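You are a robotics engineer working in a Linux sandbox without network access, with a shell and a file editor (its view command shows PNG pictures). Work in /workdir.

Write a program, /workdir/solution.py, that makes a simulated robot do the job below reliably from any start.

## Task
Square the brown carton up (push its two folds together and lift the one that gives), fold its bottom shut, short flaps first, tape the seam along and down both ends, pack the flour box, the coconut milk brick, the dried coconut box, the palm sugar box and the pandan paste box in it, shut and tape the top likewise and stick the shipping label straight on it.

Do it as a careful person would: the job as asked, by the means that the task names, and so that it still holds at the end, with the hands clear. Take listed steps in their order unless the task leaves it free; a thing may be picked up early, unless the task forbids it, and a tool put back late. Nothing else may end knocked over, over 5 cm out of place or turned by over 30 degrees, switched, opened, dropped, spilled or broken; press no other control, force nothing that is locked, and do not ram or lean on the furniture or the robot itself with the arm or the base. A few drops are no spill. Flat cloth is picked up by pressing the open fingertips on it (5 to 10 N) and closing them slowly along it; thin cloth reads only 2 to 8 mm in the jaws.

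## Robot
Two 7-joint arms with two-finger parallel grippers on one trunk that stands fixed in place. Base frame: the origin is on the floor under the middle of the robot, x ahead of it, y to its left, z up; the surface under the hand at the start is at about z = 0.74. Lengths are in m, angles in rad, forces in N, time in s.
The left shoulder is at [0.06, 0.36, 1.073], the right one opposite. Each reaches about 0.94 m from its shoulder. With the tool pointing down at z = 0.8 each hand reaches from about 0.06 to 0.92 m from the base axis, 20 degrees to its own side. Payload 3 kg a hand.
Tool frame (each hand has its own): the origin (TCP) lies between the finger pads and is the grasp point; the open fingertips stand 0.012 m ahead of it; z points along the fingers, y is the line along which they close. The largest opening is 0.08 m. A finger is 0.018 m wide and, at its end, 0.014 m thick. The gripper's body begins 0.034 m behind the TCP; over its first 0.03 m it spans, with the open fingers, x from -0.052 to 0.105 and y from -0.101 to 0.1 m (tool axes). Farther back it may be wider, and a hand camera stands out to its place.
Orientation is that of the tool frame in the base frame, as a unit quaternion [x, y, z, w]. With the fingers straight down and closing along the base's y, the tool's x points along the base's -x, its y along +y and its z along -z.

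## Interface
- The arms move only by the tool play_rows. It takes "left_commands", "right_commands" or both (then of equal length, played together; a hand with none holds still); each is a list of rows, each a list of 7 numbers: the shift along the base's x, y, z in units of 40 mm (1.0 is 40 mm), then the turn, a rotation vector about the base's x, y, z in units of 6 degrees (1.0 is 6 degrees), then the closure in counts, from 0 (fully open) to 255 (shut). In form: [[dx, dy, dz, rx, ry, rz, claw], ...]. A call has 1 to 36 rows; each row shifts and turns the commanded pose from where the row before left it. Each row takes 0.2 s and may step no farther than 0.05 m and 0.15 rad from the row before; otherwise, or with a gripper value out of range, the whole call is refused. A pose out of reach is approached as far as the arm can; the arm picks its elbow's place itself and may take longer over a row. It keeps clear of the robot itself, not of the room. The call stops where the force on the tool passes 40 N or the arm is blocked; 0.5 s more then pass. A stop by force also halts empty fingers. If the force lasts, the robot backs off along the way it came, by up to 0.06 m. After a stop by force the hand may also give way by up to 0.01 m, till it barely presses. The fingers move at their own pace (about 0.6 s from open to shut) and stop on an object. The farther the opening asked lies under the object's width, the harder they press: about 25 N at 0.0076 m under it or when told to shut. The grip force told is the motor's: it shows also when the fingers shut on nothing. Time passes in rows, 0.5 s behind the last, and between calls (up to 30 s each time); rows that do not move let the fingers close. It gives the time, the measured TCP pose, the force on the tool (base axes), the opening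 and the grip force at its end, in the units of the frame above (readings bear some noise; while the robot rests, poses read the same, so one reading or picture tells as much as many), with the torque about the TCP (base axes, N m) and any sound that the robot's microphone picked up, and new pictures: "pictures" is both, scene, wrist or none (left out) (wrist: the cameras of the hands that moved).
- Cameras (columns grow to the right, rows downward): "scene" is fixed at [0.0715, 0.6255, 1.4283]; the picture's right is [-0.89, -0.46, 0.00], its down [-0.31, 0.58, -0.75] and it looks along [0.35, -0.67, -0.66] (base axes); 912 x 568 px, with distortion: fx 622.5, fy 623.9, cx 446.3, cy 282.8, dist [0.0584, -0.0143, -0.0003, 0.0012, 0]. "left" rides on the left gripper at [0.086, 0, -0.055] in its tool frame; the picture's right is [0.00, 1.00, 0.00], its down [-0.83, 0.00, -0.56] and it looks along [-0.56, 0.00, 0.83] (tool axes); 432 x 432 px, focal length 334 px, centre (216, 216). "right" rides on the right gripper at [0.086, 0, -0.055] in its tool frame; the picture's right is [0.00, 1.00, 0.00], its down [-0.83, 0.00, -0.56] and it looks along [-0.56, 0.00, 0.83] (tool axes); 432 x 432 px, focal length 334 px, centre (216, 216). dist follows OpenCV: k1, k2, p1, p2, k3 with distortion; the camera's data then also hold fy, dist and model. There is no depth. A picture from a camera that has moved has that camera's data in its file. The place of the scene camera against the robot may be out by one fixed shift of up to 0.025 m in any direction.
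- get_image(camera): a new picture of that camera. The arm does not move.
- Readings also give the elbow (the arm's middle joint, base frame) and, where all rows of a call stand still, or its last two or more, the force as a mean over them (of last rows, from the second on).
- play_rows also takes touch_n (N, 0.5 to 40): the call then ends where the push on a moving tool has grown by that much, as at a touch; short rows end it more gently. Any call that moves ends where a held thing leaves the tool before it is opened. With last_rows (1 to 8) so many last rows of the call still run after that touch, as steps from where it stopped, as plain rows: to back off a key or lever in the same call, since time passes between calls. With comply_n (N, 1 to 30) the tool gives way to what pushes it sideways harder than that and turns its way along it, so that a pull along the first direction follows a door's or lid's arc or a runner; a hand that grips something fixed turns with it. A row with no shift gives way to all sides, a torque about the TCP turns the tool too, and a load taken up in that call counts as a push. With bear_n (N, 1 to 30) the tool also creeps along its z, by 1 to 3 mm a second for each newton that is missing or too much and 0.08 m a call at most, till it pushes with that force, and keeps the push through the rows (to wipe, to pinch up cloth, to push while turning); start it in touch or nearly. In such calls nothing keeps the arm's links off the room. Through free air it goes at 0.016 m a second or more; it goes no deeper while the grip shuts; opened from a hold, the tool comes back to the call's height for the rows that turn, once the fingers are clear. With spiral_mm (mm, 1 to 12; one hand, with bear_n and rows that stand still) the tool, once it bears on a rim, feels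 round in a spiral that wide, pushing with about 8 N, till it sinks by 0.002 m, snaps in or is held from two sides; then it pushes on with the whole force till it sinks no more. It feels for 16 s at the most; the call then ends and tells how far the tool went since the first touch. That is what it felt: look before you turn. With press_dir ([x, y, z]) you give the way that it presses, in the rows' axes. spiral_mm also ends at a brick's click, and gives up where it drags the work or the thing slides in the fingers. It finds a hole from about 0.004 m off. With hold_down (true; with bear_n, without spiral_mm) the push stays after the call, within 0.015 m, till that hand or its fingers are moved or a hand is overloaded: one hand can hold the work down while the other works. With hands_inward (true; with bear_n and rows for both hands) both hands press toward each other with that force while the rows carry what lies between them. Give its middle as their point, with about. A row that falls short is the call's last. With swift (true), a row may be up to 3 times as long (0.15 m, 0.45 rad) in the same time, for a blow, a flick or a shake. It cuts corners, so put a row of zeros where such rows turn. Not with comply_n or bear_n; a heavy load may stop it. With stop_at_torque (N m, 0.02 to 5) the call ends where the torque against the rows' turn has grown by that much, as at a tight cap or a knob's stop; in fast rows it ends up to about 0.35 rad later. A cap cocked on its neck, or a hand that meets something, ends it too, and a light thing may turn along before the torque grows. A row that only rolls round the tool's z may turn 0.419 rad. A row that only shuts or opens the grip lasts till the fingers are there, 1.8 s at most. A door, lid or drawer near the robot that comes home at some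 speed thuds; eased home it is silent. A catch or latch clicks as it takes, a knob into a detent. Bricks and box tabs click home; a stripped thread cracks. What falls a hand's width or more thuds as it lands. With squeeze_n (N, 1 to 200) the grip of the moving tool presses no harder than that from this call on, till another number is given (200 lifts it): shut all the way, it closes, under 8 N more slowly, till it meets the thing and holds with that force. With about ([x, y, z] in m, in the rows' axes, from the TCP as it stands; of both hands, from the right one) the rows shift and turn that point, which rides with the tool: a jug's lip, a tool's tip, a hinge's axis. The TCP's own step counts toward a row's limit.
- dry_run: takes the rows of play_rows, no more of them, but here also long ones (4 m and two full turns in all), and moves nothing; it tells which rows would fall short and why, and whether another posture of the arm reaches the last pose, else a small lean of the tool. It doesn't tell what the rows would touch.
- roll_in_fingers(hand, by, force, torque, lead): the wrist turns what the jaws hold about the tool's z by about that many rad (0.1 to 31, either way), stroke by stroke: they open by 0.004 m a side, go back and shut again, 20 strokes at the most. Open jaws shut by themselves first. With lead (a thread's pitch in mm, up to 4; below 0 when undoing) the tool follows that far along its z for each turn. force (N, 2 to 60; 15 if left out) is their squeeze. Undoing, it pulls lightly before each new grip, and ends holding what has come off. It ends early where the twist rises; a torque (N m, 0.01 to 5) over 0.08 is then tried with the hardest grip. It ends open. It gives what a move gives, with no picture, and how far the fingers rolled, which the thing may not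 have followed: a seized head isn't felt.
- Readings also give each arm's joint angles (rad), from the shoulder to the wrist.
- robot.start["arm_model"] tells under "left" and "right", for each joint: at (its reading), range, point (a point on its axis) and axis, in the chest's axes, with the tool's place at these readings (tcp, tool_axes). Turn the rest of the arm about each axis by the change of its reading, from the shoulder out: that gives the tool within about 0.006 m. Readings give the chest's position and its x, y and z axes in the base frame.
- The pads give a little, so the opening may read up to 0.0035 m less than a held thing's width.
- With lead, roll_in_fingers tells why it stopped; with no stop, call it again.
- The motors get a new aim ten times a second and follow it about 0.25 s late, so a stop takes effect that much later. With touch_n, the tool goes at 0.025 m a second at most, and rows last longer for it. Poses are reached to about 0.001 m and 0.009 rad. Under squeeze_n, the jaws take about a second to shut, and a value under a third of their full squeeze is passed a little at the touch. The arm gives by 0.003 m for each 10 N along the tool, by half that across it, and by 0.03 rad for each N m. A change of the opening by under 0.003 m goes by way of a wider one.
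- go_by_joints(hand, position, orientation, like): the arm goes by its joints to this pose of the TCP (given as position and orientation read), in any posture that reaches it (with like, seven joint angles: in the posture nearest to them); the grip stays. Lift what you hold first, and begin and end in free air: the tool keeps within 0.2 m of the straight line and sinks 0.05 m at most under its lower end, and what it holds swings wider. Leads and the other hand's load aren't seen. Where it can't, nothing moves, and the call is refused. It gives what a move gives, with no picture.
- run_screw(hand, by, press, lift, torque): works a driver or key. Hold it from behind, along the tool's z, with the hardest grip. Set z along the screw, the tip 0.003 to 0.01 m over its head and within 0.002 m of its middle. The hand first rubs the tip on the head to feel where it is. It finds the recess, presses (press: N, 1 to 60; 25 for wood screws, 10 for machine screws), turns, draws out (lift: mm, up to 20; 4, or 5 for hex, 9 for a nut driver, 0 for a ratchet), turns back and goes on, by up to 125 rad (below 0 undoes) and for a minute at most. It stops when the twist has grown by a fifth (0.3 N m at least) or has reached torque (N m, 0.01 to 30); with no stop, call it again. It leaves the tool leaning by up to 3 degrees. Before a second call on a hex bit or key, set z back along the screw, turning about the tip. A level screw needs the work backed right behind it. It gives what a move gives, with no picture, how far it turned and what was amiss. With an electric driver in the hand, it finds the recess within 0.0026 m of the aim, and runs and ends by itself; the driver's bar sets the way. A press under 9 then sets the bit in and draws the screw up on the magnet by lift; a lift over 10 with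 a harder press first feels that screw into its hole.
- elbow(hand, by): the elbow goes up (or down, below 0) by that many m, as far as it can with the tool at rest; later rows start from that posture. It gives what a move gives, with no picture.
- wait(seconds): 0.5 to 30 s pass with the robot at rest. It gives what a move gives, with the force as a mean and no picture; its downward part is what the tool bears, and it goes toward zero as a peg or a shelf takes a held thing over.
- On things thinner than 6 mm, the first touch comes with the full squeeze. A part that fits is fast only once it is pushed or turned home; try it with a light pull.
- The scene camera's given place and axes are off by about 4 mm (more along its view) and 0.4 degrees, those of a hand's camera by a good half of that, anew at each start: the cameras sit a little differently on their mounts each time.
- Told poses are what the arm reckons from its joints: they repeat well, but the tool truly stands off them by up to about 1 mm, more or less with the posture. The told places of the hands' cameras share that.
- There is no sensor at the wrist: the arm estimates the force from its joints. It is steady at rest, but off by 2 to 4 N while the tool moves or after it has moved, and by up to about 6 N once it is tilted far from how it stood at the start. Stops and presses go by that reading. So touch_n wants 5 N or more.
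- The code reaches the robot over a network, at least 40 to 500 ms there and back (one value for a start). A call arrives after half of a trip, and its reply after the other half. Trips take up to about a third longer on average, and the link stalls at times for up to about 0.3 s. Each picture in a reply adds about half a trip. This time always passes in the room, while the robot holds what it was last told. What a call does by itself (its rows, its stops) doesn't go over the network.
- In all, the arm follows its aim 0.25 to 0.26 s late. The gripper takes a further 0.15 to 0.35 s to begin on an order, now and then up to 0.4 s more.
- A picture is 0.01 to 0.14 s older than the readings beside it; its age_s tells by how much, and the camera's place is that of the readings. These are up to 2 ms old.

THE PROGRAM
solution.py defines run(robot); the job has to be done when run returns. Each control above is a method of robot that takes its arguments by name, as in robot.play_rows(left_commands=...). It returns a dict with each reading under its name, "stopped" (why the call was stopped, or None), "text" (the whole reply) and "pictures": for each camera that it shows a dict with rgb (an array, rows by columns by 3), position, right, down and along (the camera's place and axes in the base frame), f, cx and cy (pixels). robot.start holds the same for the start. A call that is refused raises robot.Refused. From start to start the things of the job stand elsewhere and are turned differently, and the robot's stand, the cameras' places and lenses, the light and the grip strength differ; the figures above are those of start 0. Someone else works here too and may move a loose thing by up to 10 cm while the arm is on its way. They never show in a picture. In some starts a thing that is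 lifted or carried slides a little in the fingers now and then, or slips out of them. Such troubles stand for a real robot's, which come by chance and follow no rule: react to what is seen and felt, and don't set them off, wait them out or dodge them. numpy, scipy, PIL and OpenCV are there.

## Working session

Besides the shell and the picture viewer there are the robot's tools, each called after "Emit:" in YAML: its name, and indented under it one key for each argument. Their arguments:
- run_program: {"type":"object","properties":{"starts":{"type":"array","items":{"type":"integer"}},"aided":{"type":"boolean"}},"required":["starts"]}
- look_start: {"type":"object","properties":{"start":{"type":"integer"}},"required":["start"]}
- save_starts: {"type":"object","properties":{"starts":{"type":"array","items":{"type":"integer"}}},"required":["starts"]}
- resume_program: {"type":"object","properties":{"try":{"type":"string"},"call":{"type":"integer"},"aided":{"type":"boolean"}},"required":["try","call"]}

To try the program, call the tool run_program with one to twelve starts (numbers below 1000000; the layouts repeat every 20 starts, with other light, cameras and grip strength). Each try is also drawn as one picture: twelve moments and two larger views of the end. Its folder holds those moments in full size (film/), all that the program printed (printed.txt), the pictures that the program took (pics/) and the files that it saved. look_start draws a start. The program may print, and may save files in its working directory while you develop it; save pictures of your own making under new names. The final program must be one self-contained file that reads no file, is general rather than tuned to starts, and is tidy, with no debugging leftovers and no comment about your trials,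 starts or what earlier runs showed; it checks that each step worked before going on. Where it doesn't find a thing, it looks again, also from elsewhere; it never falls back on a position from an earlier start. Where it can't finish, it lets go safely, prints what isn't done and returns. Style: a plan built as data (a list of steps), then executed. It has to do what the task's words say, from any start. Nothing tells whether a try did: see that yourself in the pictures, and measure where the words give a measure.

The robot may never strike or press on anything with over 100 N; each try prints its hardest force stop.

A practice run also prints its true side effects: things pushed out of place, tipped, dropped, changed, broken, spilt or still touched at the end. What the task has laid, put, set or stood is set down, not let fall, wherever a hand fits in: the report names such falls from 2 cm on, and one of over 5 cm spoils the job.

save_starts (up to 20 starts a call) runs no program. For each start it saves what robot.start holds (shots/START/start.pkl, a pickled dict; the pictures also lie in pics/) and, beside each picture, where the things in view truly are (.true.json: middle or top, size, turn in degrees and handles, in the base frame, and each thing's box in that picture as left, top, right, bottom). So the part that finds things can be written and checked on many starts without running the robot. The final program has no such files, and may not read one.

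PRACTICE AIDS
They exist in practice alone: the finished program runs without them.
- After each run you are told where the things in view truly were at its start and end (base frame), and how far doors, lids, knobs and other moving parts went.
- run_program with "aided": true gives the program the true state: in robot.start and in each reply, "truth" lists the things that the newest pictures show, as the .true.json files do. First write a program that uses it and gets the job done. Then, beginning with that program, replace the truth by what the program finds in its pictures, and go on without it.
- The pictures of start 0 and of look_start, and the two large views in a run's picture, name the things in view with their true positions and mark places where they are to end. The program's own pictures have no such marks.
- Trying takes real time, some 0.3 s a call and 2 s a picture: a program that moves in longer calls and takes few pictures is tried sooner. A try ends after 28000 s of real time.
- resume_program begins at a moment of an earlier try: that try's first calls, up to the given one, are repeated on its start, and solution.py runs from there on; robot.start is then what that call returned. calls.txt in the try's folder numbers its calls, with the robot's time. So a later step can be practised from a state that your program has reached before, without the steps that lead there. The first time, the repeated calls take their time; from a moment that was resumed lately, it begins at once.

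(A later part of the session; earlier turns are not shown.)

```bash
cd /workdir; grep -v '#dev$' src/label.py; sed -n 168,300p src/carton.py | grep -v '#dev$'
```

```text
STRIP = LABEL[0] / 3                          # the label bends about a line this far from each end
LABEL_ASIDE = 0.044                           # its middle from the seam


def label_pinch(bend, d, pitch, side):
    """The left hand with the label's free end between its fingertips; d runs from that end along the label."""
    z = d * cd(pitch) - UP * sd(pitch)
    return bend - z * (0.02 + TIP), tool(z, np.cross(UP, d) * side)


class Labeller(Packer):
    """Takes the label from its feeder and sticks it on."""

    def take_label(self):
        def close_view(place):
            R = turn(UP, place[3]) @ DOWN
            return 'left', (A([*place[:2], 0.93]) + R[:, 0] * 0.04, R)

        place = self.find('label', close_view)
        d = heading(place[3])
        bend = A([*place[:2], TABLE + FEEDER[2] + 0.0015]) - d * STRIP / 2
        side = 1 if place[3] > -8 else -1             # the camera's side that spares the wrist
        before = -d * 0.016 - UP * 0.004

        def room(pitch):
            hull = hand_hull(label_pinch(bend, d, pitch, side), 0.05)
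            return min(self.room(np.vstack([hull, hull + before]), self.blocks(['label'])), 0.012)

        pitch = max((40, 45, 50), key=room)
        at, R = label_pinch(bend, d, pitch, side)
        self.path(left=[(at - d * 0.1 + UP * 0.13, None), (at - d * 0.05 + UP * 0.1, R, claw(0.01 + pitch / 1000)), (at + before + UP * 0.04, R)], step=0.03)
        self.path(left=[(at + before, R), (at - UP * 0.004, R), (at, R)], step=0.006, hold=1)
        self.grip('left', 255, squeeze_n=200)
        self.held, self.holder, self.camera_side = 'label', 'left', side
        self.by('left', (UP - d) * 0.1, step=0.004, hold=1)
        score = fit([self.view('left')], self.shape('label'), place, 0.01, 5, starts=1)[1]
        if score > LEAST_SCORE['label'] + 0.2:
            raise Slipped('the label has stayed in its feeder')

    def label_on_carton(self):
        """Where the label lies on the carton; None if it is not there."""
        views = self.measure_carton()
        c, u, _ = self.carton()
        place, score = fit(views, stuck_label_shape(), [*c[:2], c[2] + RIM + BOARD, bearing(u)], 0.08, 45)
        return place if score > LEAST_SCORE['label'] else None

    def stick_label(self):
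        """Lays the label down from its far end, beside the seam, and presses it on with the right hand."""
        lying = self.label_on_carton() if self.troubled and not self.held else None
        if not self.held:
            self.measure_carton()
        c, u, far = self.carton()
        middle = c + UP * (RIM + BOARD) + far * LABEL_ASIDE if lying is None else lying[:3]

        def laying(angle, extra=0.):
            bend = middle + u * LABEL[0] / 2 + (UP * sd(angle) - u * cd(angle)) * (2 * STRIP - 0.002) + UP * extra
            return label_pinch(bend, u, 60, self.camera_side)

        def pressing(along, lean, up):
            R = tool(-u * sd(lean) - UP * cd(lean), u)
            return middle + u * along + UP * up - R @ A([0.009, 0, TIP]), R, 255

        def press(along, lean):
            self.path(right=[pressing(along, lean, 0.03), pressing(along, lean, 0.008)], step=0.02)
            require(self.by('right', -UP * 0.016, step=0.002, touch_n=7), 'the carton is not under the right hand')

        self.travel(right=(c + u * 0.2 - far * 0.05 + UP * 0.24, tool(-UP, u)))
        if lying is None:
            if not self.held:
                self.take_label()
            self.travel(left=laying(80, 0.05))
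            self.held = None
            self.path(left=[laying(80, 0.01), *(laying(a) for a in (80, 70, 60, 50, 40, 30, 20, 10, 3))], step=0.005, hold=1)
        self.go('right', *pressing(STRIP + 0.06, 45, 0.06))
        press(STRIP + 0.005, 45)
        self.grip('left', claw(0.02))
        self.by('left', -u * 0.05 + UP * 0.003, step=0.005)
        self.by('left', -u * 0.08 + UP * 0.12 * (lying is None))
        for along in (0, -STRIP, -STRIP - 0.012):
            self.by('right', UP * 0.03, step=0.015)
            press(along, 20)
        self.by('right', UP * 0.05, step=0.015)
        lying = self.label_on_carton()
        require(lying is not None, 'the label is not on the carton')
        if abs(lying[3] - self.places['carton'][3]) > 5:
            print('The label has stuck askew.')


class Worker(Labeller):
    """All the skills, and what is done between and after the steps."""

    def park(self):
        self.travel(0, True, **{h: (PARKED[h], DOWN) for h in HANDS})

    def recover(self, slipped):
        """After trouble: lets go of what has slipped, draws the hands up and brings the arms into an easy posture."""
        for h in HANDS:
            self.sync(h)
        if self.held and (slipped or self.held != 'label' and self.width(self.holder) < 0.012):
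            self.held, self.let_go_at = None, self.pos(self.holder) if self.held in BOXES else None
        holder = self.holder if self.held else None
        for h in HANDS:
            with contextlib.suppress(Trouble, self.robot.Refused):
                if h != holder:
                    self.grip(h, claw(min(0.08, self.width(h) + 0.008)))
            with contextlib.suppress(Trouble, self.robot.Refused):
                height = self.p[h][2] + 0.08 if self.held == 'gun' else max(self.p[h][2], 0.91)
                self.go(h, A([*self.p[h][:2], min(height, 1.15)]), step=0.015, roughly=True)
        waiting = list(HANDS)
        for h in HANDS * 2:
            with contextlib.suppress(Trouble, self.robot.Refused):
                if h in waiting and h == holder and self.held == 'gun':
                    self.go(h, *GUN_WAY)
                    waiting.remove(h)
                elif h in waiting:
                    self.untwist(h)
                    waiting.remove(h)

    def give_up(self):
        """Puts down what is still held and takes the hands away."""
        for _ in range(2):
            try:
                if self.held == 'gun':
                    self.put_gun_back()
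                elif self.held in BOXES:
                    self.put_box_back()
                return self.park()
            except (Trouble, self.robot.Refused) as trouble:
                self.recover(isinstance(trouble, Slipped))
        require(self.shear >= 85, 'the carton does not stay square')
        self.shear = 90

    def free_spot(self, yaw, roll, hands, nearest, merit):
        """The handiest spot for the carton that leaves room for it and for hands at these poses, given about the origin."""
        deep = WIDTH + 2 * BOARD if roll else 2 * (RIM + FLAP)
        floor = UP * (TABLE + 0.003), LENGTH + 2 * BOARD, deep
        footprint = A(spread(*floor, rim=True) + spread(*floor)[::5]) @ turn(UP, yaw).T
        hulls = np.vstack([hand_hull(pose, CLAMP_OPENING) for pose in hands])
        nearest = max(nearest, self.front + 0.115)
        spots = A([(x, y, 0) for x in np.arange(nearest, max(nearest, self.front + 0.19) + 0.005, 0.01) for y in np.arange(-0.2, 0.06, 0.01)])
        below, beside = (self.room(spots[:, None] + points, self.blocks(['carton'])) for points in (footprint, hulls))
        room = 2 * np.minimum(np.minimum(below, beside), 0.012) + 2 * np.minimum(below, 0.008)
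        best = (room + merit(spots) - 0.6 * np.sum((spots[:, :2] - HANDY) ** 2, axis=1)).argmax()
        return spots[best]

    def move_carton(self, yaw, roll, hold, next_hold, nearest, merit=lambda spots: 0):
        """Clamps the carton between the hands, lifts it, turns it to this yaw and roll and sets it down on a free spot."""
        spins, grip = hold
        turning = spins[0] != spins[1]
        self.measure_carton({self.roll, self.rolled_from, roll} if self.troubled and turning else ())
        if turning and self.roll == roll:
            return
        start, from_yaw, from_roll = self.carton()[0], self.places['carton'][3], self.roll
        end = UP * (TABLE + STAND[roll] + 0.0005)
        hands = [*clamp(end, yaw, roll, spins[1], grip, 0.014).values(), *clamp(end, yaw, roll, next_hold[0][0], next_hold[1], 0.014).values()]
        end = end + self.free_spot(yaw, roll, hands, nearest, merit)
        if not turning and np.linalg.norm(end - start) < 0.012 and abs(yaw - from_yaw) < 3:
            return
        high = TABLE + 0.185 if turning else start[2] + (0.047 if len(self.packed) < len(BOXES) else 0.015)

        def at(k, z, gap, spun=1., lean=45):
            centre, spin = A([*(start + (end - start) * k)[:2], z]), np.interp(k, [0, 1], spins) * spun
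            return clamp(centre, from_yaw + (yaw - from_yaw) * k, from_roll + (roll - from_roll) * k, spin, grip, gap, lean)

        def way_in(k, z):
            """Upright hands come down beside the carton and lean only then, under the shelf."""
            return [at(k, z + 0.16, 0.05, 0, 0), at(k, z + 0.05, 0.04, 0, 15), at(k, z + 0.04, 0.03, 0.3), at(k, z + 0.025, 0.018), at(k, z, 0.012)]

        for spins in [spins] if turning else [(spin, spin) for spin in (spins[0], spins[0] / 2, 0)]:
            poses = [*way_in(0, start[2]), at(0, high, 0), at(1, high, 0), *way_in(1, end[2])[:0:-1]]
            if self.reaches(**{h: [pose[h] for pose in poses] for h in HANDS}):
                break
        self.both(way_in(0, start[2]))
        gap = -0.003
        for _ in range(4):
            self.both([at(0, start[2], gap)], step=0.004, hold=3)
            missing = CLAMP_FORCE + CLAMP_FORCE_PER_BOX * len(self.packed) - self.inward_force(heading(from_yaw))
            if missing < 2:
                break
            gap -= min(missing * 0.0003, 0.002)
        require(self.inward_force(heading(from_yaw)) > CLAMP_FORCE / 2, 'the carton is not between the hands')
        self.both([at(0, high, gap)], step=0.02)
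        self.both([at(k, high, gap) for k in np.linspace(0, 1, 19)[1:]] + [at(1, min(high, end[2] + 0.025), gap)], step=0.02)
        self.rolled_from, self.roll, self.places['carton'] = from_roll, roll, A([*end[:2], TABLE, yaw])
        self.both([at(1, end[2], gap)], step=0.004, hold=2, touch_n=12)
        self.path(**{h: [(self.p[h] + s * heading(yaw) * 0.01, None)] for h, s in SIDES}, step=0.002)
        self.both(way_in(1, end[2])[-2::-1], step=0.03)

    def check_flaps(self, pair):
        """Sees whether the short (0) or the long (1) flaps have stayed folded."""
        angles, scores = self.flaps[self.roll > 0], {}
        angles[pair] = RESTING[pair]
        views = self.measure_carton()
        for angles[pair] in (0, RESTING[pair] - 10, RESTING[pair], RESTING[pair] + 10):
            scores[angles[pair]] = fit(views, self.shape('carton'), self.places['carton'], 0.004, 0, 0.002, 1)[1]
        angles[pair] = max(scores, key=scores.get)
        require(angles[pair] > 0, 'the flaps have not stayed folded')

    def fold_short_flaps(self, beyond):
        """Both hands fold the short flaps in from the ends, that many degrees past level, and hold them till they set."""
        self.measure_carton()
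        c, u, _ = self.carton()

        def hands(inward, height, slope):
            poses = {}
            for h, s in SIDES:
                R = tool(-s * u * cd(slope) - UP * sd(slope), -UP)
                poses[h] = c + s * u * (LENGTH / 2 - inward) + UP * (SHORT_RIM + height) - R @ A([0.009, 0, TIP]), R, claw(0.03)
            return poses

        self.both([hands(-0.07, 0.13, 35), hands(-0.04, 0.07, 25), hands(-0.02, 0.05, 25)])
        self.both([hands(0.012, 0.046, 25), hands(0.028, 0.032, 25), hands(0.028, BOARD, 25)], step=0.006)
        self.both([hands(0.028 * cd(a) + BOARD * sd(a), BOARD * cd(a) - 0.028 * sd(a), max(25, a + 3)) for a in (beyond / 2, beyond)], step=0.003)
        self.wait(15)
        self.both([hands(0.025, 0.01, 30), hands(0, 0.06, 25)], step=0.01)
        self.both([hands(-0.06, 0.14, 40)])
        self.check_flaps(0)

    def fold_long_flaps(self):
        """The left hand holds both short flaps down until the far flap lies on them, then folds the near one."""
        self.measure_carton()
        c, u, far = self.carton()
        rim = c + UP * RIM
        hold = rim - far * 0.05 + UP * (TIP - 0.004)
        fold = [(a, 0.) for a in range(0, 91, 10)] + [(90, -0.002)]

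        def push(side, angle, clear=0.):
            return flap_push(rim, u, side, angle, clear)

        self.path(right=[(push(1, 0, 0.04)[0] + UP * 0.07 + u * 0.12, turn(UP, 60) @ DOWN, 255)],
                  left=[(hold + far * 0.015 + UP * 0.14, tool(-UP, -far), 0)], squeeze_n=200)
        self.go('left', hold + far * 0.015 + UP * 0.045, step=0.02)
        self.path(left=[(hold + far * 0.012 + UP * 0.028, None), (hold + far * 0.003 + UP * 0.015, None), (hold, None)], step=0.008, hold=1)
        self.path(right=[(None, push(1, 0)[1]), push(1, 0, 0.04), push(1, 0, 0.015)])
        self.path(right=[push(1, *w) for w in fold], step=0.008, hold=1)
        self.path(left=[(hold + far * 0.008 + UP * up - u * aside, None) for up, aside in ((0.02, 0), (0.06, 0), (0.11, 0.035))], step=0.02, roughly=True)
        self.path(left=[(push(-1, 0, 0.04)[0] + UP * 0.07, *push(-1, 0)[1:]), push(-1, 0, 0.015)])
        self.path(left=[push(-1, *w) for w in fold], step=0.008, hold=1)
        self.wait(20)
        self.path(**{h: [push(s, a) for a in (75, 60, 45, 35)] + [(push(s, 35, 0.03)[0] + UP * 0.06 + s * u * 0.1, None)] for h, s in SIDES}, step=0.015)
        self.check_flaps(1)
```

```bash
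cd /workdir; mkdir -p bak/083; cp -r src/* bak/083/; cp solution.py bak/083/final.py
```

```text
(no output)
```

Emit:
run_program:
  starts: [141,159,140,142,143,146,150,152,154,158,144,155]

```text
start 141: the program ran to its end; ended at 1259 s after 455 calls; force stops 0; side effects: none; picture: runs/083_start141/film.png
truly, at the start (base frame, m): brown carton middle [0.393, -0.028, 0.742], turned -77.0 degrees; flour box middle [0.439, 0.188, 0.76], turned 25.0 degrees; brown carton inside top [0.349, -0.037, 0.828], turned -77.0 degrees; coconut milk brick middle [0.408, 0.327, 0.758], turned -126.0 degrees; dried coconut box middle [0.617, -0.024, 0.759], turned -64.0 degrees; palm sugar box middle [0.624, -0.247, 0.757], turned 1.0 degrees; pandan paste box middle [0.576, 0.156, 0.757], turned 167.0 degrees; shipping label middle [0.62, 0.295, 0.815], turned -74.0 degrees; brown carton back top flap middle [0.522, -0.172, 0.752], turned to 0.0 degrees (shut 90.0, open 0.0); carton leaflet middle [0.782, -0.085, 0.873], turned -90.0 degrees; brown carton back wall middle [0.431, -0.193, 0.752], turned to 178.0 degrees (shut 90.0, open 0.0); label feeder middle [0.645, 0.302, 0.777], turned -74.0 degrees; brown carton front top flap middle [0.484, -0.007, 0.742], turned to 0.0 degrees (shut 90.0, open 0.0); red tape gun middle [0.457, -0.384, 0.769], turned 11.0 degrees; brown carton left top flap middle [0.473, 0.027, 0.749], turned to 0.0 degrees (shut 90.0, open 0.0); brown carton back bottom flap middle [0.339, -0.214, 0.752], turned to 0.0 degrees (shut 90.0, open 0.0)
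truly, at the end (base frame, m): brown carton middle [0.507, -0.062, 0.792], turned -48.0 degrees; shipping label middle [0.48, -0.097, 0.845], turned -138.0 degrees; red tape gun middle [0.479, -0.399, 0.769], turned 8.0 degrees; wooden pusher middle [0.453, 0.425, 0.781], turned -90.0 degrees; brown carton right top flap middle [0.494, -0.179, 0.839], turned to 89.9 degrees (shut 90.0, open 0.0); brown carton back top flap middle [0.409, -0.149, 0.843], turned to 90.0 degrees (shut 90.0, open 0.0); brown carton right wall middle [0.523, -0.211, 0.792], turned to 89.9 degrees (shut 90.0, open 0.0); brown carton back wall middle [0.377, -0.178, 0.792], turned to 90.1 degrees (shut 90.0, open 0.0); label feeder middle [0.646, 0.302, 0.777], turned -74.0 degrees; red checked napkin middle [0.455, -0.664, 0.763], its own corners [[0.455, -0.569, 0.741], [0.555, -0.627, 0.741], [0.485, -0.714, 0.744], [0.365, -0.648, 0.741]], 19% lying open; brown carton front top flap middle [0.475, -0.091, 0.843], turned to 90.2 degrees (shut 90.0, open 0.0); brown carton left top flap middle [0.39, -0.061, 0.839], turned to 89.9 degrees (shut 90.0, open 0.0)
truly, parts that move: brown carton back top flap turns from 90 (shut) to 0 (open) degrees: 0 at the start, 0 to 90.3 on the way, 90 at the end; brown carton back wall turns from 90 (shut) to 0 (open) degrees: 178 at the start, 46.8 to 178 on the way, 90.1 at the end; brown carton front top flap turns from 90 (shut) to 0 (open) degrees: 0 at the start, -1.2 to 90.3 on the way, 90.2 at the end; brown carton left top flap turns from 90 (shut) to 0 (open) degrees: 0 at the start, 0 to 104.8 on the way, 89.9 at the end; brown carton back bottom flap turns from 90 (shut) to 0 (open) degrees: 0 at the start, 0 to 90.3 on the way, 90 at the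 end; brown carton left wall turns from 90 (shut) to 0 (open) degrees: 2 at the start, 2 to 133.2 on the way, 89.9 at the end; brown carton left bottom flap turns from 90 (shut) to 0 (open) degrees: 0 at the start, 0 to 114.6 on the way, 89.7 at the end; brown carton right wall turns from 90 (shut) to 0 (open) degrees: 2 at the start, 2 to 118.1 on the way, 89.9 at the end

start 159: the program ran to its end; ended at 1527 s after 506 calls; force stops 0; side effects: none; picture: runs/083_start159/film.png
truly, at the start (base frame, m): brown carton middle [0.428, -0.069, 0.742], turned -78.0 degrees; flour box middle [0.382, 0.12, 0.76], turned 167.0 degrees; brown carton inside top [0.384, -0.078, 0.828], turned -78.0 degrees; coconut milk brick middle [0.344, 0.301, 0.758], turned -98.0 degrees; dried coconut box middle [0.618, 0.044, 0.759], turned 98.0 degrees; palm sugar box middle [0.639, -0.223, 0.757], turned 92.0 degrees; pandan paste box middle [0.47, 0.244, 0.757], turned 116.0 degrees; shipping label middle [0.575, 0.264, 0.815], turned -104.0 degrees; brown carton back top flap middle [0.555, -0.215, 0.752], turned to 0.0 degrees (shut 90.0, open 0.0); brown carton right top flap middle [0.559, -0.25, 0.745], turned to -0.0 degrees (shut 90.0, open 0.0); label feeder middle [0.6, 0.257, 0.777], turned -104.0 degrees; carton leaflet middle [0.779, -0.113, 0.873], turned -90.0 degrees; brown carton back wall middle [0.464, -0.235, 0.752], turned to 178.0 degrees (shut 90.0, open 0.0); wooden pusher middle [0.453, 0.375, 0.781], turned -90.0 degrees; brown carton right wall middle [0.471, -0.27, 0.745], turned to 2.0 degrees (shut 90.0, open 0.0); red tape gun middle [0.494, -0.42, 0.769], turned 9.0 degrees
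truly, at the end (base frame, m): brown carton middle [0.506, -0.065, 0.792], turned -49.0 degrees; shipping label middle [0.478, -0.1, 0.845], turned -139.0 degrees; wooden pusher middle [0.453, 0.375, 0.781], turned -90.0 degrees; red tape gun middle [0.498, -0.442, 0.769], turned 9.0 degrees; brown carton right top flap middle [0.493, -0.182, 0.839], turned to 89.9 degrees (shut 90.0, open 0.0); crank handle middle [0.34, 0.426, 0.753], turned 0.0 degrees; brown carton back top flap middle [0.408, -0.152, 0.843], turned to 89.9 degrees (shut 90.0, open 0.0); brown carton right wall middle [0.522, -0.214, 0.792], turned to 89.9 degrees (shut 90.0, open 0.0); label feeder middle [0.6, 0.257, 0.777], turned -104.0 degrees; brown carton back wall middle [0.376, -0.18, 0.792], turned to 90.1 degrees (shut 90.0, open 0.0); thumb nut middle [0.313, 0.523, 0.754], turned 90.0 degrees; brown carton front top flap middle [0.474, -0.094, 0.843], turned to 90.2 degrees (shut 90.0, open 0.0); thumb nut middle [0.313, 0.585, 0.754], turned 90.0 degrees; grater frame middle [0.523, 0.61, 0.812], turned -90.0 degrees; brown carton left top flap middle [0.389, -0.064, 0.839], turned to 89.9 degrees (shut 90.0, open 0.0); brown carton back bottom flap middle [0.408, -0.152, 0.742], turned to 90.0 degrees (shut 90.0, open 0.0)
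truly, parts that move: brown carton back top flap turns from 90 (shut) to 0 (open) degrees: 0 at the start, -0.1 to 90.3 on the way, 89.9 at the end; brown carton right top flap turns from 90 (shut) to 0 (open) degrees: -0 at the start, -0.5 to 106.8 on the way, 89.9 at the end; brown carton back wall turns from 90 (shut) to 0 (open) degrees: 178 at the start, 47 to 178 on the way, 90.1 at the end; brown carton right wall turns from 90 (shut) to 0 (open) degrees: 2 at the start, 2 to 133 on the way, 89.9 at the end; brown carton left wall turns from 90 (shut) to 0 (open) degrees: 2 at the start, 2 to 119 on the way, 89.9 at the end; brown carton left bottom flap turns from 90 (shut) to 0 (open) degrees: 0 at the start, 0 to 111 on the way, 89.7 at the end; brown carton front bottom flap turns from 90 (shut) to 0 (open) degrees: 0 at the start, 0 to 90.3 on the way, 90 at the end; brown carton back bottom flap turns from 90 (shut) to 0 (open) degrees: 0 at the start, 0 to 90.3 on the way, 90 at the end
pack the palm sugar box: stopped in row 4 (right hand): the held thing left the tool

start 140: the program ran to its end; ended at 1409 s after 468 calls; force stops 0; side effects: none; picture: runs/083_start140/film.png
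truly, at the start (base frame, m): flour box middle [0.417, 0.195, 0.76], turned -4.0 degrees; brown carton inside top [0.336, 0.007, 0.828], turned -93.0 degrees; coconut milk brick middle [0.331, 0.293, 0.758], turned -34.0 degrees; dried coconut box middle [0.582, -0.023, 0.759], turned -81.0 degrees; palm sugar box middle [0.593, -0.243, 0.757], turned -92.0 degrees; pandan paste box middle [0.42, 0.302, 0.757], turned 89.0 degrees; shipping label middle [0.65, 0.249, 0.815], turned -60.0 degrees; wooden pusher middle [0.453, 0.425, 0.781], turned -90.0 degrees; brown carton back top flap middle [0.465, -0.17, 0.752], turned to 0.0 degrees (shut 90.0, open 0.0); label feeder middle [0.672, 0.262, 0.777], turned -60.0 degrees; brown carton front top flap middle [0.475, 0.0, 0.742], turned to 0.0 degrees (shut 90.0, open 0.0); brown carton left top flap middle [0.473, 0.035, 0.749], turned to 0.0 degrees (shut 90.0, open 0.0); brown carton back wall middle [0.372, -0.165, 0.752], turned to 178.0 degrees (shut 90.0, open 0.0); brown carton right top flap middle [0.459, -0.205, 0.745], turned to -0.0 degrees (shut 90.0, open 0.0); brown carton left wall middle [0.383, 0.04, 0.749], turned to 2.0 degrees (shut 90.0, open 0.0); crank handle middle [0.34, 0.476, 0.753], turned 0.0 degrees
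truly, at the end (base frame, m): brown carton middle [0.506, -0.032, 0.792], turned -48.0 degrees; shipping label middle [0.485, -0.072, 0.845], turned -138.0 degrees; wooden pusher middle [0.453, 0.425, 0.781], turned -90.0 degrees; red tape gun middle [0.525, -0.382, 0.769], turned 0.0 degrees; crank handle middle [0.34, 0.476, 0.753], turned 0.0 degrees; brown carton right top flap middle [0.494, -0.149, 0.839], turned to 89.9 degrees (shut 90.0, open 0.0); brown carton back top flap middle [0.409, -0.119, 0.843], turned to 89.9 degrees (shut 90.0, open 0.0); brown carton right wall middle [0.522, -0.181, 0.792], turned to 89.9 degrees (shut 90.0, open 0.0); brown carton back wall middle [0.376, -0.148, 0.792], turned to 90.1 degrees (shut 90.0, open 0.0); red checked napkin middle [0.455, -0.664, 0.763], its own corners [[0.455, -0.569, 0.741], [0.555, -0.627, 0.741], [0.485, -0.714, 0.744], [0.365, -0.648, 0.741]], 19% lying open; label feeder middle [0.672, 0.262, 0.777], turned -60.0 degrees; thumb nut middle [0.313, 0.573, 0.754], turned 90.0 degrees; brown carton front top flap middle [0.474, -0.061, 0.843], turned to 90.2 degrees (shut 90.0, open 0.0); brown carton left top flap middle [0.389, -0.031, 0.839], turned to 89.9 degrees (shut 90.0, open 0.0); brown carton left wall middle [0.36, 0.001, 0.792], turned to 89.9 degrees (shut 90.0, open 0.0)
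truly, parts that move: brown carton back top flap turns from 90 (shut) to 0 (open) degrees: 0 at the start, 0 to 90.3 on the way, 89.9 at the end; brown carton front top flap turns from 90 (shut) to 0 (open) degrees: 0 at the start, -0.2 to 90.3 on the way, 90.2 at the end; brown carton left top flap turns from 90 (shut) to 0 (open) degrees: 0 at the start, 0 to 103 on the way, 89.9 at the end; brown carton back wall turns from 90 (shut) to 0 (open) degrees: 178 at the start, 46.7 to 178 on the way, 90.1 at the end; brown carton right top flap turns from 90 (shut) to 0 (open) degrees: -0 at the start, -1.7 to 107.5 on the way, 89.9 at the end; brown carton left wall turns from 90 (shut) to 0 (open) degrees: 2 at the start, 2 to 119.2 on the way, 89.9 at the end; brown carton right wall turns from 90 (shut) to 0 (open) degrees: 2 at the start, 2 to 133.3 on the way, 89.9 at the end; brown carton back bottom flap turns from 90 (shut) to 0 (open) degrees: 0 at the start, 0 to 90.3 on the way, 90 at the end

start 142: the program ran to its end; ended at 1342 s after 484 calls; force stops 0; side effects: none; picture: runs/083_start142/film.png
truly, at the start (base frame, m): brown carton middle [0.464, -0.042, 0.742], turned -83.0 degrees; flour box middle [0.399, 0.133, 0.76], turned -7.0 degrees; brown carton inside top [0.42, -0.048, 0.828], turned -83.0 degrees; coconut milk brick middle [0.408, 0.23, 0.758], turned -1.0 degrees; dried coconut box middle [0.673, 0.016, 0.759], turned -109.0 degrees; palm sugar box middle [0.685, -0.123, 0.757], turned 75.0 degrees; pandan paste box middle [0.525, 0.168, 0.757], turned -59.0 degrees; shipping label middle [0.659, 0.205, 0.815], turned -119.0 degrees; label feeder middle [0.682, 0.193, 0.777], turned -119.0 degrees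; wooden pusher middle [0.503, 0.375, 0.781], turned -90.0 degrees; brown carton left top flap middle [0.549, 0.004, 0.749], turned to 0.0 degrees (shut 90.0, open 0.0); crank handle middle [0.39, 0.426, 0.753], turned 0.0 degrees; brown carton back top flap middle [0.579, -0.199, 0.752], turned to 0.0 degrees (shut 90.0, open 0.0); brown carton left wall middle [0.46, -0.008, 0.749], turned to 2.0 degrees (shut 90.0, open 0.0); brown carton back wall middle [0.486, -0.211, 0.752], turned to 178.0 degrees (shut 90.0, open 0.0); brown carton right top flap middle [0.58, -0.234, 0.745], turned to -0.0 degrees (shut 90.0, open 0.0)
truly, at the end (base frame, m): brown carton middle [0.545, -0.065, 0.792], turned -49.0 degrees; shipping label middle [0.517, -0.096, 0.845], turned -139.0 degrees; red tape gun middle [0.501, -0.435, 0.769], turned 10.0 degrees; crank handle middle [0.39, 0.426, 0.753], turned 0.0 degrees; brown carton right top flap middle [0.531, -0.182, 0.839], turned to 89.9 degrees (shut 90.0, open 0.0); brown carton back top flap middle [0.447, -0.151, 0.843], turned to 90.0 degrees (shut 90.0, open 0.0); brown carton back wall middle [0.414, -0.18, 0.792], turned to 90.1 degrees (shut 90.0, open 0.0); thumb nut middle [0.363, 0.523, 0.754], turned 90.0 degrees; brown carton right wall middle [0.56, -0.214, 0.792], turned to 89.9 degrees (shut 90.0, open 0.0); brown carton front top flap middle [0.512, -0.094, 0.843], turned to 90.2 degrees (shut 90.0, open 0.0); brown carton left top flap middle [0.428, -0.063, 0.839], turned to 89.9 degrees (shut 90.0, open 0.0); red checked napkin middle [0.505, -0.714, 0.763], its own corners [[0.505, -0.619, 0.741], [0.605, -0.677, 0.741], [0.535, -0.764, 0.744], [0.415, -0.698, 0.741]], 19% lying open; grater frame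 middle [0.573, 0.61, 0.812], turned -90.0 degrees
truly, parts that move: brown carton left top flap turns from 90 (shut) to 0 (open) degrees: 0 at the start, -19.5 to 103.3 on the way, 89.9 at the end; brown carton back top flap turns from 90 (shut) to 0 (open) degrees: 0 at the start, 0 to 90.3 on the way, 90 at the end; brown carton left wall turns from 90 (shut) to 0 (open) degrees: 2 at the start, 2 to 118.8 on the way, 89.9 at the end; brown carton back wall turns from 90 (shut) to 0 (open) degrees: 178 at the start, 46.7 to 178 on the way, 90.1 at the end; brown carton right top flap turns from 90 (shut) to 0 (open) degrees: -0 at the start, -0.9 to 104.3 on the way, 89.9 at the end; brown carton back bottom flap turns from 90 (shut) to 0 (open) degrees: 0 at the start, 0 to 90.3 on the way, 90 at the end; brown carton front bottom flap turns from 90 (shut) to 0 (open) degrees: 0 at the start, 0 to 90.3 on the way, 90 at the end; brown carton left bottom flap turns from 90 (shut) to 0 (open) degrees: 0 at the start, 0 to 111.1 on the way, 89.7 at the end

start 143: the program ran to its end; ended at 1330 s after 484 calls; force stops 0; side effects: none; picture: runs/083_start143/film.png
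truly, at the start (base frame, m): brown carton middle [0.433, -0.05, 0.742], turned -90.0 degrees; flour box middle [0.314, 0.239, 0.76], turned -96.0 degrees; brown carton inside top [0.388, -0.05, 0.828], turned -90.0 degrees; coconut milk brick middle [0.622, 0.135, 0.758], turned 12.0 degrees; dried coconut box middle [0.621, -0.005, 0.759], turned -92.0 degrees; palm sugar box middle [0.613, -0.292, 0.757], turned 107.0 degrees; pandan paste box middle [0.458, 0.262, 0.757], turned -138.0 degrees; shipping label middle [0.553, 0.24, 0.815], turned -90.0 degrees; wooden pusher middle [0.453, 0.375, 0.781], turned -90.0 degrees; label feeder middle [0.579, 0.24, 0.777], turned -90.0 degrees; carton leaflet middle [0.782, -0.135, 0.873], turned -90.0 degrees; press leaflet middle [0.792, -0.195, 1.383], turned -90.0 degrees; brown carton back top flap middle [0.527, -0.22, 0.752], turned to 0.0 degrees (shut 90.0, open 0.0); brown carton right top flap middle [0.523, -0.255, 0.745], turned to -0.0 degrees (shut 90.0, open 0.0); crank handle middle [0.34, 0.426, 0.753], turned 0.0 degrees; brown carton back wall middle [0.433, -0.22, 0.752], turned to 178.0 degrees (shut 90.0, open 0.0)
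truly, at the end (base frame, m): brown carton middle [0.515, -0.065, 0.792], turned -48.0 degrees; shipping label middle [0.484, -0.095, 0.845], turned -138.0 degrees; wooden pusher middle [0.453, 0.375, 0.781], turned -90.0 degrees; red tape gun middle [0.459, -0.478, 0.769], turned 11.0 degrees; crank handle middle [0.34, 0.426, 0.753], turned 0.0 degrees; brown carton right top flap middle [0.502, -0.182, 0.839], turned to 89.9 degrees (shut 90.0, open 0.0); brown carton back top flap middle [0.417, -0.152, 0.843], turned to 90.0 degrees (shut 90.0, open 0.0); brown carton right wall middle [0.531, -0.214, 0.792], turned to 89.9 degrees (shut 90.0, open 0.0); brown carton back wall middle [0.385, -0.181, 0.792], turned to 90.1 degrees (shut 90.0, open 0.0); thumb nut middle [0.313, 0.523, 0.754], turned 90.0 degrees; brown carton front top flap middle [0.482, -0.094, 0.843], turned to 90.2 degrees (shut 90.0, open 0.0); thumb nut middle [0.313, 0.585, 0.754], turned 90.0 degrees; brown carton left top flap middle [0.398, -0.064, 0.839], turned to 89.9 degrees (shut 90.0, open 0.0); grater frame middle [0.523, 0.61, 0.812], turned -90.0 degrees; red checked napkin middle [0.455, -0.714, 0.763], its own corners [[0.455, -0.619, 0.741], [0.555, -0.677, 0.741], [0.485, -0.764, 0.744], [0.365, -0.698, 0.741]], 19% lying open; pinned roller middle [0.394, 0.62, 0.763], turned -180.0 degrees
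truly, parts that move: brown carton back top flap turns from 90 (shut) to 0 (open) degrees: 0 at the start, 0 to 90.3 on the way, 90 at the end; brown carton right top flap turns from 90 (shut) to 0 (open) degrees: -0 at the start, -1.2 to 104.3 on the way, 89.9 at the end; brown carton back wall turns from 90 (shut) to 0 (open) degrees: 178 at the start, 47.1 to 178 on the way, 90.1 at the end; brown carton back bottom flap turns from 90 (shut) to 0 (open) degrees: 0 at the start, 0 to 90.3 on the way, 90 at the end; brown carton left wall turns from 90 (shut) to 0 (open) degrees: 2 at the start, 2 to 118.8 on the way, 89.9 at the end; brown carton front bottom flap turns from 90 (shut) to 0 (open) degrees: 0 at the start, 0 to 90.3 on the way, 90 at the end; brown carton left bottom flap turns from 90 (shut) to 0 (open) degrees: 0 at the start, 0 to 109.2 on the way, 89.7 at the end; brown carton left top flap turns from 90 (shut) to 0 (open) degrees: 0 at the start, -19 to 99.9 on the way, 89.9 at the end

start 146: the program ran to its end; ended at 1487 s after 522 calls; force stops 0; side effects: none; picture: runs/083_start146/film.png
truly, at the start (base frame, m): flour box middle [0.414, 0.133, 0.76], turned 173.0 degrees; brown carton inside top [0.388, -0.05, 0.828], turned -90.0 degrees; coconut milk brick middle [0.299, 0.288, 0.758], turned 44.0 degrees; dried coconut box middle [0.621, -0.005, 0.759], turned -92.0 degrees; palm sugar box middle [0.621, -0.245, 0.757], turned -87.0 degrees; pandan paste box middle [0.406, 0.226, 0.757], turned 31.0 degrees; shipping label middle [0.553, 0.24, 0.815], turned -90.0 degrees; brown carton back top flap middle [0.527, -0.22, 0.752], turned to 0.0 degrees (shut 90.0, open 0.0); carton leaflet middle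 [0.782, -0.135, 0.873], turned -90.0 degrees; label feeder middle [0.579, 0.24, 0.777], turned -90.0 degrees; brown carton right top flap middle [0.523, -0.255, 0.745], turned to -0.0 degrees (shut 90.0, open 0.0); brown carton front top flap middle [0.527, -0.05, 0.742], turned to 0.0 degrees (shut 90.0, open 0.0); brown carton back wall middle [0.433, -0.22, 0.752], turned to 178.0 degrees (shut 90.0, open 0.0); brown carton left top flap middle [0.523, -0.015, 0.749], turned to 0.0 degrees (shut 90.0, open 0.0); brown carton right wall middle [0.433, -0.255, 0.745], turned to 2.0 degrees (shut 90.0, open 0.0); brown carton left wall middle [0.433, -0.015, 0.749], turned to 2.0 degrees (shut 90.0, open 0.0)
truly, at the end (base frame, m): brown carton middle [0.504, -0.062, 0.792], turned -48.0 degrees; shipping label middle [0.482, -0.102, 0.845], turned -139.0 degrees; wooden pusher middle [0.453, 0.375, 0.781], turned -90.0 degrees; red tape gun middle [0.459, -0.48, 0.769], turned 11.0 degrees; crank handle middle [0.34, 0.426, 0.753], turned 0.0 degrees; brown carton right top flap middle [0.493, -0.179, 0.839], turned to 89.9 degrees (shut 90.0, open 0.0); brown carton back top flap middle [0.408, -0.15, 0.843], turned to 89.9 degrees (shut 90.0, open 0.0); label feeder middle [0.579, 0.24, 0.777], turned -90.0 degrees; brown carton right wall middle [0.522, -0.211, 0.792], turned to 89.9 degrees (shut 90.0, open 0.0); brown carton back wall middle [0.376, -0.179, 0.792], turned to 90.1 degrees (shut 90.0, open 0.0); brown carton front top flap middle [0.472, -0.091, 0.843], turned to 90.2 degrees (shut 90.0, open 0.0); grater frame middle [0.523, 0.61, 0.812], turned -90.0 degrees; brown carton left top flap middle [0.387, -0.062, 0.839], turned to 89.9 degrees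 (shut 90.0, open 0.0); red checked napkin middle [0.455, -0.714, 0.763], its own corners [[0.455, -0.619, 0.741], [0.555, -0.677, 0.741], [0.485, -0.764, 0.744], [0.365, -0.698, 0.741]], 19% lying open
truly, parts that move: brown carton back top flap turns from 90 (shut) to 0 (open) degrees: 0 at the start, 0 to 90.3 on the way, 89.9 at the end; brown carton right top flap turns from 90 (shut) to 0 (open) degrees: -0 at the start, -1.6 to 107.2 on the way, 89.9 at the end; brown carton front top flap turns from 90 (shut) to 0 (open) degrees: 0 at the start, -1.5 to 90.3 on the way, 90.2 at the end; brown carton back wall turns from 90 (shut) to 0 (open) degrees: 178 at the start, 47.3 to 178 on the way, 90.1 at the end; brown carton left top flap turns from 90 (shut) to 0 (open) degrees: 0 at the start, 0 to 102 on the way, 89.9 at the end; brown carton right wall turns from 90 (shut) to 0 (open) degrees: 2 at the start, 2 to 132.7 on the way, 89.9 at the end; brown carton left wall turns from 90 (shut) to 0 (open) degrees: 2 at the start, 2 to 118.8 on the way, 89.9 at the end; brown carton back bottom flap turns from 90 (shut) to 0 (open) degrees: 0 at the start, 0 to 90.3 on the way, 90 at the end
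pack the palm sugar box: the fingers have missed the palm sugar box

start 150: the program ran to its end; ended at 1396 s after 511 calls; force stops 0; side effects: none; picture: runs/083_start150/film.png
truly, at the start (base frame, m): flour box middle [0.351, 0.126, 0.76], turned 179.0 degrees; brown carton inside top [0.338, -0.055, 0.828], turned -79.0 degrees; coconut milk brick middle [0.302, 0.239, 0.758], turned -61.0 degrees; dried coconut box middle [0.591, 0.019, 0.759], turned -94.0 degrees; palm sugar box middle [0.633, -0.125, 0.757], turned -95.0 degrees; pandan paste box middle [0.496, 0.25, 0.757], turned -80.0 degrees; shipping label middle [0.58, 0.18, 0.815], turned -100.0 degrees; brown carton back top flap middle [0.507, -0.194, 0.752], turned to 0.0 degrees (shut 90.0, open 0.0); brown carton back wall middle [0.415, -0.212, 0.752], turned to 178.0 degrees (shut 90.0, open 0.0); label feeder middle [0.605, 0.176, 0.777], turned -100.0 degrees; brown carton right top flap middle [0.51, -0.229, 0.745], turned to -0.0 degrees (shut 90.0, open 0.0); brown carton right wall middle [0.422, -0.247, 0.745], turned to 2.0 degrees (shut 90.0, open 0.0); wooden pusher middle [0.453, 0.375, 0.781], turned -90.0 degrees; brown carton back bottom flap middle [0.323, -0.231, 0.752], turned to 0.0 degrees (shut 90.0, open 0.0); brown carton front top flap middle [0.474, -0.027, 0.742], turned to 0.0 degrees (shut 90.0, open 0.0); brown carton right bottom flap middle [0.334, -0.265, 0.745], turned to -0.0 degrees (shut 90.0, open 0.0)
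truly, at the end (base frame, m): brown carton middle [0.505, -0.063, 0.792], turned -49.0 degrees; shipping label middle [0.48, -0.097, 0.845], turned -139.0 degrees; red tape gun middle [0.491, -0.451, 0.769], turned 17.0 degrees; brown carton right top flap middle [0.492, -0.179, 0.839], turned to 89.9 degrees (shut 90.0, open 0.0); brown carton back top flap middle [0.407, -0.149, 0.843], turned to 90.0 degrees (shut 90.0, open 0.0); brown carton right wall middle [0.521, -0.212, 0.792], turned to 89.9 degrees (shut 90.0, open 0.0); brown carton back wall middle [0.375, -0.178, 0.792], turned to 90.1 degrees (shut 90.0, open 0.0); label feeder middle [0.606, 0.176, 0.777], turned -100.0 degrees; brown carton front top flap middle [0.473, -0.092, 0.843], turned to 90.2 degrees (shut 90.0, open 0.0); grater frame middle [0.523, 0.61, 0.812], turned -90.0 degrees; brown carton left top flap middle [0.388, -0.061, 0.839], turned to 89.9 degrees (shut 90.0, open 0.0); red checked napkin middle [0.455, -0.714, 0.763], its own corners [[0.455, -0.62, 0.741], [0.555, -0.677, 0.741], [0.484, -0.764, 0.744], [0.364, -0.699, 0.741]], 19% lying open; pinned roller middle [0.394, 0.62, 0.763], turned 180.0 degrees
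truly, parts that move: brown carton back top flap turns from 90 (shut) to 0 (open) degrees: 0 at the start, 0 to 90.3 on the way, 90 at the end; brown carton back wall turns from 90 (shut) to 0 (open) degrees: 178 at the start, 47.4 to 178 on the way, 90.1 at the end; brown carton right top flap turns from 90 (shut) to 0 (open) degrees: -0 at the start, -1.5 to 106.4 on the way, 89.9 at the end; brown carton right wall turns from 90 (shut) to 0 (open) degrees: 2 at the start, 2 to 132.6 on the way, 89.9 at the end; brown carton back bottom flap turns from 90 (shut) to 0 (open) degrees: 0 at the start, 0 to 90.3 on the way, 90 at the end; brown carton front top flap turns from 90 (shut) to 0 (open) degrees: 0 at the start, -0.9 to 90.3 on the way, 90.2 at the end; brown carton right bottom flap turns from 90 (shut) to 0 (open) degrees: -0 at the start, -0 to 112.3 on the way, 89.7 at the end; brown carton left wall turns from 90 (shut) to 0 (open) degrees: 2 at the start, 2 to 132.6 on the way, 89.9 at the end
pack the coconut milk brick: stopped in row 11 (left hand): the held thing left the tool

start 152: the program ran to its end; ended at 1561 s after 529 calls; force stops 0; side effects: none; picture: runs/083_start152/film.png
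truly, at the start (base frame, m): brown carton middle [0.403, 0.054, 0.742], turned -80.0 degrees; flour box middle [0.529, 0.266, 0.76], turned 115.0 degrees; brown carton inside top [0.359, 0.047, 0.828], turned -80.0 degrees; coconut milk brick middle [0.356, 0.318, 0.758], turned -100.0 degrees; dried coconut box middle [0.612, 0.059, 0.759], turned -108.0 degrees; palm sugar box middle [0.642, -0.209, 0.757], turned 137.0 degrees; pandan paste box middle [0.433, 0.357, 0.757], turned -94.0 degrees; shipping label middle [0.669, 0.308, 0.815], turned -120.0 degrees; wooden pusher middle [0.503, 0.425, 0.781], turned -90.0 degrees; label feeder middle [0.691, 0.295, 0.777], turned -120.0 degrees; crank handle middle [0.391, 0.476, 0.753], turned 0.0 degrees; brown carton left top flap middle [0.486, 0.104, 0.749], turned to 0.0 degrees (shut 90.0, open 0.0); brown carton back wall middle [0.432, -0.113, 0.752], turned to 178.0 degrees (shut 90.0, open 0.0); brown carton back bottom flap middle [0.34, -0.129, 0.752], turned to 0.0 degrees (shut 90.0, open 0.0); brown carton right wall middle [0.438, -0.148, 0.745], turned to 2.0 degrees (shut 90.0, open 0.0); brown carton back top flap middle [0.525, -0.097, 0.752], turned to 0.0 degrees (shut 90.0, open 0.0)
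truly, at the end (base frame, m): brown carton middle [0.545, -0.044, 0.792], turned -48.0 degrees; shipping label middle [0.516, -0.076, 0.845], turned -139.0 degrees; crank handle middle [0.391, 0.476, 0.753], turned 0.0 degrees; red tape gun middle [0.579, -0.406, 0.769], turned 9.0 degrees; brown carton right top flap middle [0.532, -0.161, 0.839], turned to 89.9 degrees (shut 90.0, open 0.0); brown carton back top flap middle [0.447, -0.131, 0.843], turned to 89.9 degrees (shut 90.0, open 0.0); brown carton back wall middle [0.415, -0.159, 0.792], turned to 90.1 degrees (shut 90.0, open 0.0); brown carton right wall middle [0.561, -0.193, 0.792], turned to 89.9 degrees (shut 90.0, open 0.0); red checked napkin middle [0.504, -0.664, 0.762], its own corners [[0.466, -0.585, 0.741], [0.605, -0.622, 0.742], [0.534, -0.714, 0.743], [0.414, -0.649, 0.741]], 19% lying open; brown carton front top flap middle [0.513, -0.073, 0.843], turned to 90.2 degrees (shut 90.0, open 0.0); brown carton left top flap middle [0.428, -0.043, 0.839], turned to 89.9 degrees (shut 90.0, open 0.0); brown carton left wall middle [0.399, -0.011, 0.792], turned to 89.9 degrees (shut 90.0, open 0.0)
truly, parts that move: brown carton left top flap turns from 90 (shut) to 0 (open) degrees: 0 at the start, 0 to 103.1 on the way, 89.9 at the end; brown carton back wall turns from 90 (shut) to 0 (open) degrees: 178 at the start, 47 to 178 on the way, 90.1 at the end; brown carton back bottom flap turns from 90 (shut) to 0 (open) degrees: 0 at the start, 0 to 90.3 on the way, 90 at the end; brown carton right wall turns from 90 (shut) to 0 (open) degrees: 2 at the start, 2 to 133 on the way, 89.9 at the end; brown carton back top flap turns from 90 (shut) to 0 (open) degrees: 0 at the start, 0 to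 90.3 on the way, 89.9 at the end; brown carton left wall turns from 90 (shut) to 0 (open) degrees: 2 at the start, 2 to 117.7 on the way, 89.9 at the end; brown carton left bottom flap turns from 90 (shut) to 0 (open) degrees: 0 at the start, 0 to 113.3 on the way, 89.7 at the end; brown carton right bottom flap turns from 90 (shut) to 0 (open) degrees: -0 at the start, -0 to 112.3 on the way, 89.7 at the end
pack the dried coconut box: stopped in row 2 (left hand): the held thing left the tool
tape the top: stopped in row 8 (right hand): the held thing left the tool
tape the top: stopped in row 18 (right hand): the held thing left the tool

start 154: the program ran to its end; ended at 1230 s after 445 calls; force stops 0; side effects: none; picture: runs/083_start154/film.png
truly, at the start (base frame, m): brown carton middle [0.464, -0.006, 0.742], turned -79.0 degrees; flour box middle [0.453, 0.178, 0.76], turned 2.0 degrees; brown carton inside top [0.42, -0.014, 0.828], turned -79.0 degrees; coconut milk brick middle [0.459, 0.331, 0.758], turned 8.0 degrees; dried coconut box middle [0.688, 0.101, 0.759], turned -10.0 degrees; palm sugar box middle [0.681, -0.007, 0.757], turned -171.0 degrees; pandan paste box middle [0.561, 0.221, 0.757], turned -71.0 degrees; shipping label middle [0.646, 0.308, 0.815], turned -84.0 degrees; brown carton back top flap middle [0.589, -0.154, 0.752], turned to 0.0 degrees (shut 90.0, open 0.0); brown carton right top flap middle [0.592, -0.189, 0.745], turned to -0.0 degrees (shut 90.0, open 0.0); brown carton back wall middle [0.497, -0.172, 0.752], turned to 178.0 degrees (shut 90.0, open 0.0); brown carton right wall middle [0.504, -0.207, 0.745], turned to 2.0 degrees (shut 90.0, open 0.0); brown carton back bottom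 flap middle [0.405, -0.191, 0.752], turned to 0.0 degrees (shut 90.0, open 0.0); brown carton right bottom flap middle [0.415, -0.224, 0.745], turned to -0.0 degrees (shut 90.0, open 0.0); red tape gun middle [0.557, -0.411, 0.769], turned 11.0 degrees; brown carton front top flap middle [0.556, 0.012, 0.742], turned to 0.0 degrees (shut 90.0, open 0.0)
truly, at the end (base frame, m): brown carton middle [0.561, -0.063, 0.792], turned -49.0 degrees; shipping label middle [0.538, -0.097, 0.845], turned -139.0 degrees; red tape gun middle [0.557, -0.407, 0.769], turned 12.0 degrees; wooden pusher middle [0.553, 0.425, 0.781], turned -90.0 degrees; brown carton back top flap middle [0.463, -0.149, 0.843], turned to 90.0 degrees (shut 90.0, open 0.0); crank handle middle [0.44, 0.476, 0.753], turned 0.0 degrees; brown carton right top flap middle [0.548, -0.179, 0.839], turned to 89.9 degrees (shut 90.0, open 0.0); brown carton back wall middle [0.431, -0.178, 0.792], turned to 90.1 degrees (shut 90.0, open 0.0); brown carton right wall middle [0.577, -0.212, 0.792], turned to 89.9 degrees (shut 90.0, open 0.0); thumb nut middle [0.413, 0.573, 0.754], turned 90.0 degrees; label feeder middle [0.671, 0.311, 0.777], turned -84.0 degrees; brown carton front top flap middle [0.529, -0.091, 0.843], turned to 90.2 degrees (shut 90.0, open 0.0); red checked napkin middle [0.555, -0.664, 0.763], its own corners [[0.555, -0.569, 0.741], [0.655, -0.627, 0.741], [0.585, -0.714, 0.744], [0.465, -0.648, 0.741]], 19% lying open; brown carton left top flap middle [0.444, -0.061, 0.839], turned to 89.9 degrees (shut 90.0, open 0.0); brown carton back bottom flap middle [0.463, -0.149, 0.742], turned to 90.0 degrees (shut 90.0, open 0.0); thumb nut middle [0.413, 0.635, 0.754], turned 90.0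 degrees
truly, parts that move: brown carton back top flap turns from 90 (shut) to 0 (open) degrees: 0 at the start, 0 to 90.3 on the way, 90 at the end; brown carton right top flap turns from 90 (shut) to 0 (open) degrees: -0 at the start, -1.9 to 106 on the way, 89.9 at the end; brown carton back wall turns from 90 (shut) to 0 (open) degrees: 178 at the start, 47.1 to 178 on the way, 90.1 at the end; brown carton right wall turns from 90 (shut) to 0 (open) degrees: 2 at the start, 2 to 132.9 on the way, 89.9 at the end; brown carton back bottom flap turns from 90 (shut) to 0 (open) degrees: 0 at the start, 0 to 90.3 on the way, 90 at the end; brown carton right bottom flap turns from 90 (shut) to 0 (open) degrees: -0 at the start, -0 to 110.2 on the way, 89.7 at the end; brown carton front top flap turns from 90 (shut) to 0 (open) degrees: 0 at the start, -1.5 to 90.3 on the way, 90.2 at the end; brown carton left wall turns from 90 (shut) to 0 (open) degrees: 2 at the start, 2 to 118.7 on the way, 89.9 at the end

start 158: the program ran to its end; ended at 1348 s after 485 calls; force stops 0; side effects: none; picture: runs/083_start158/film.png
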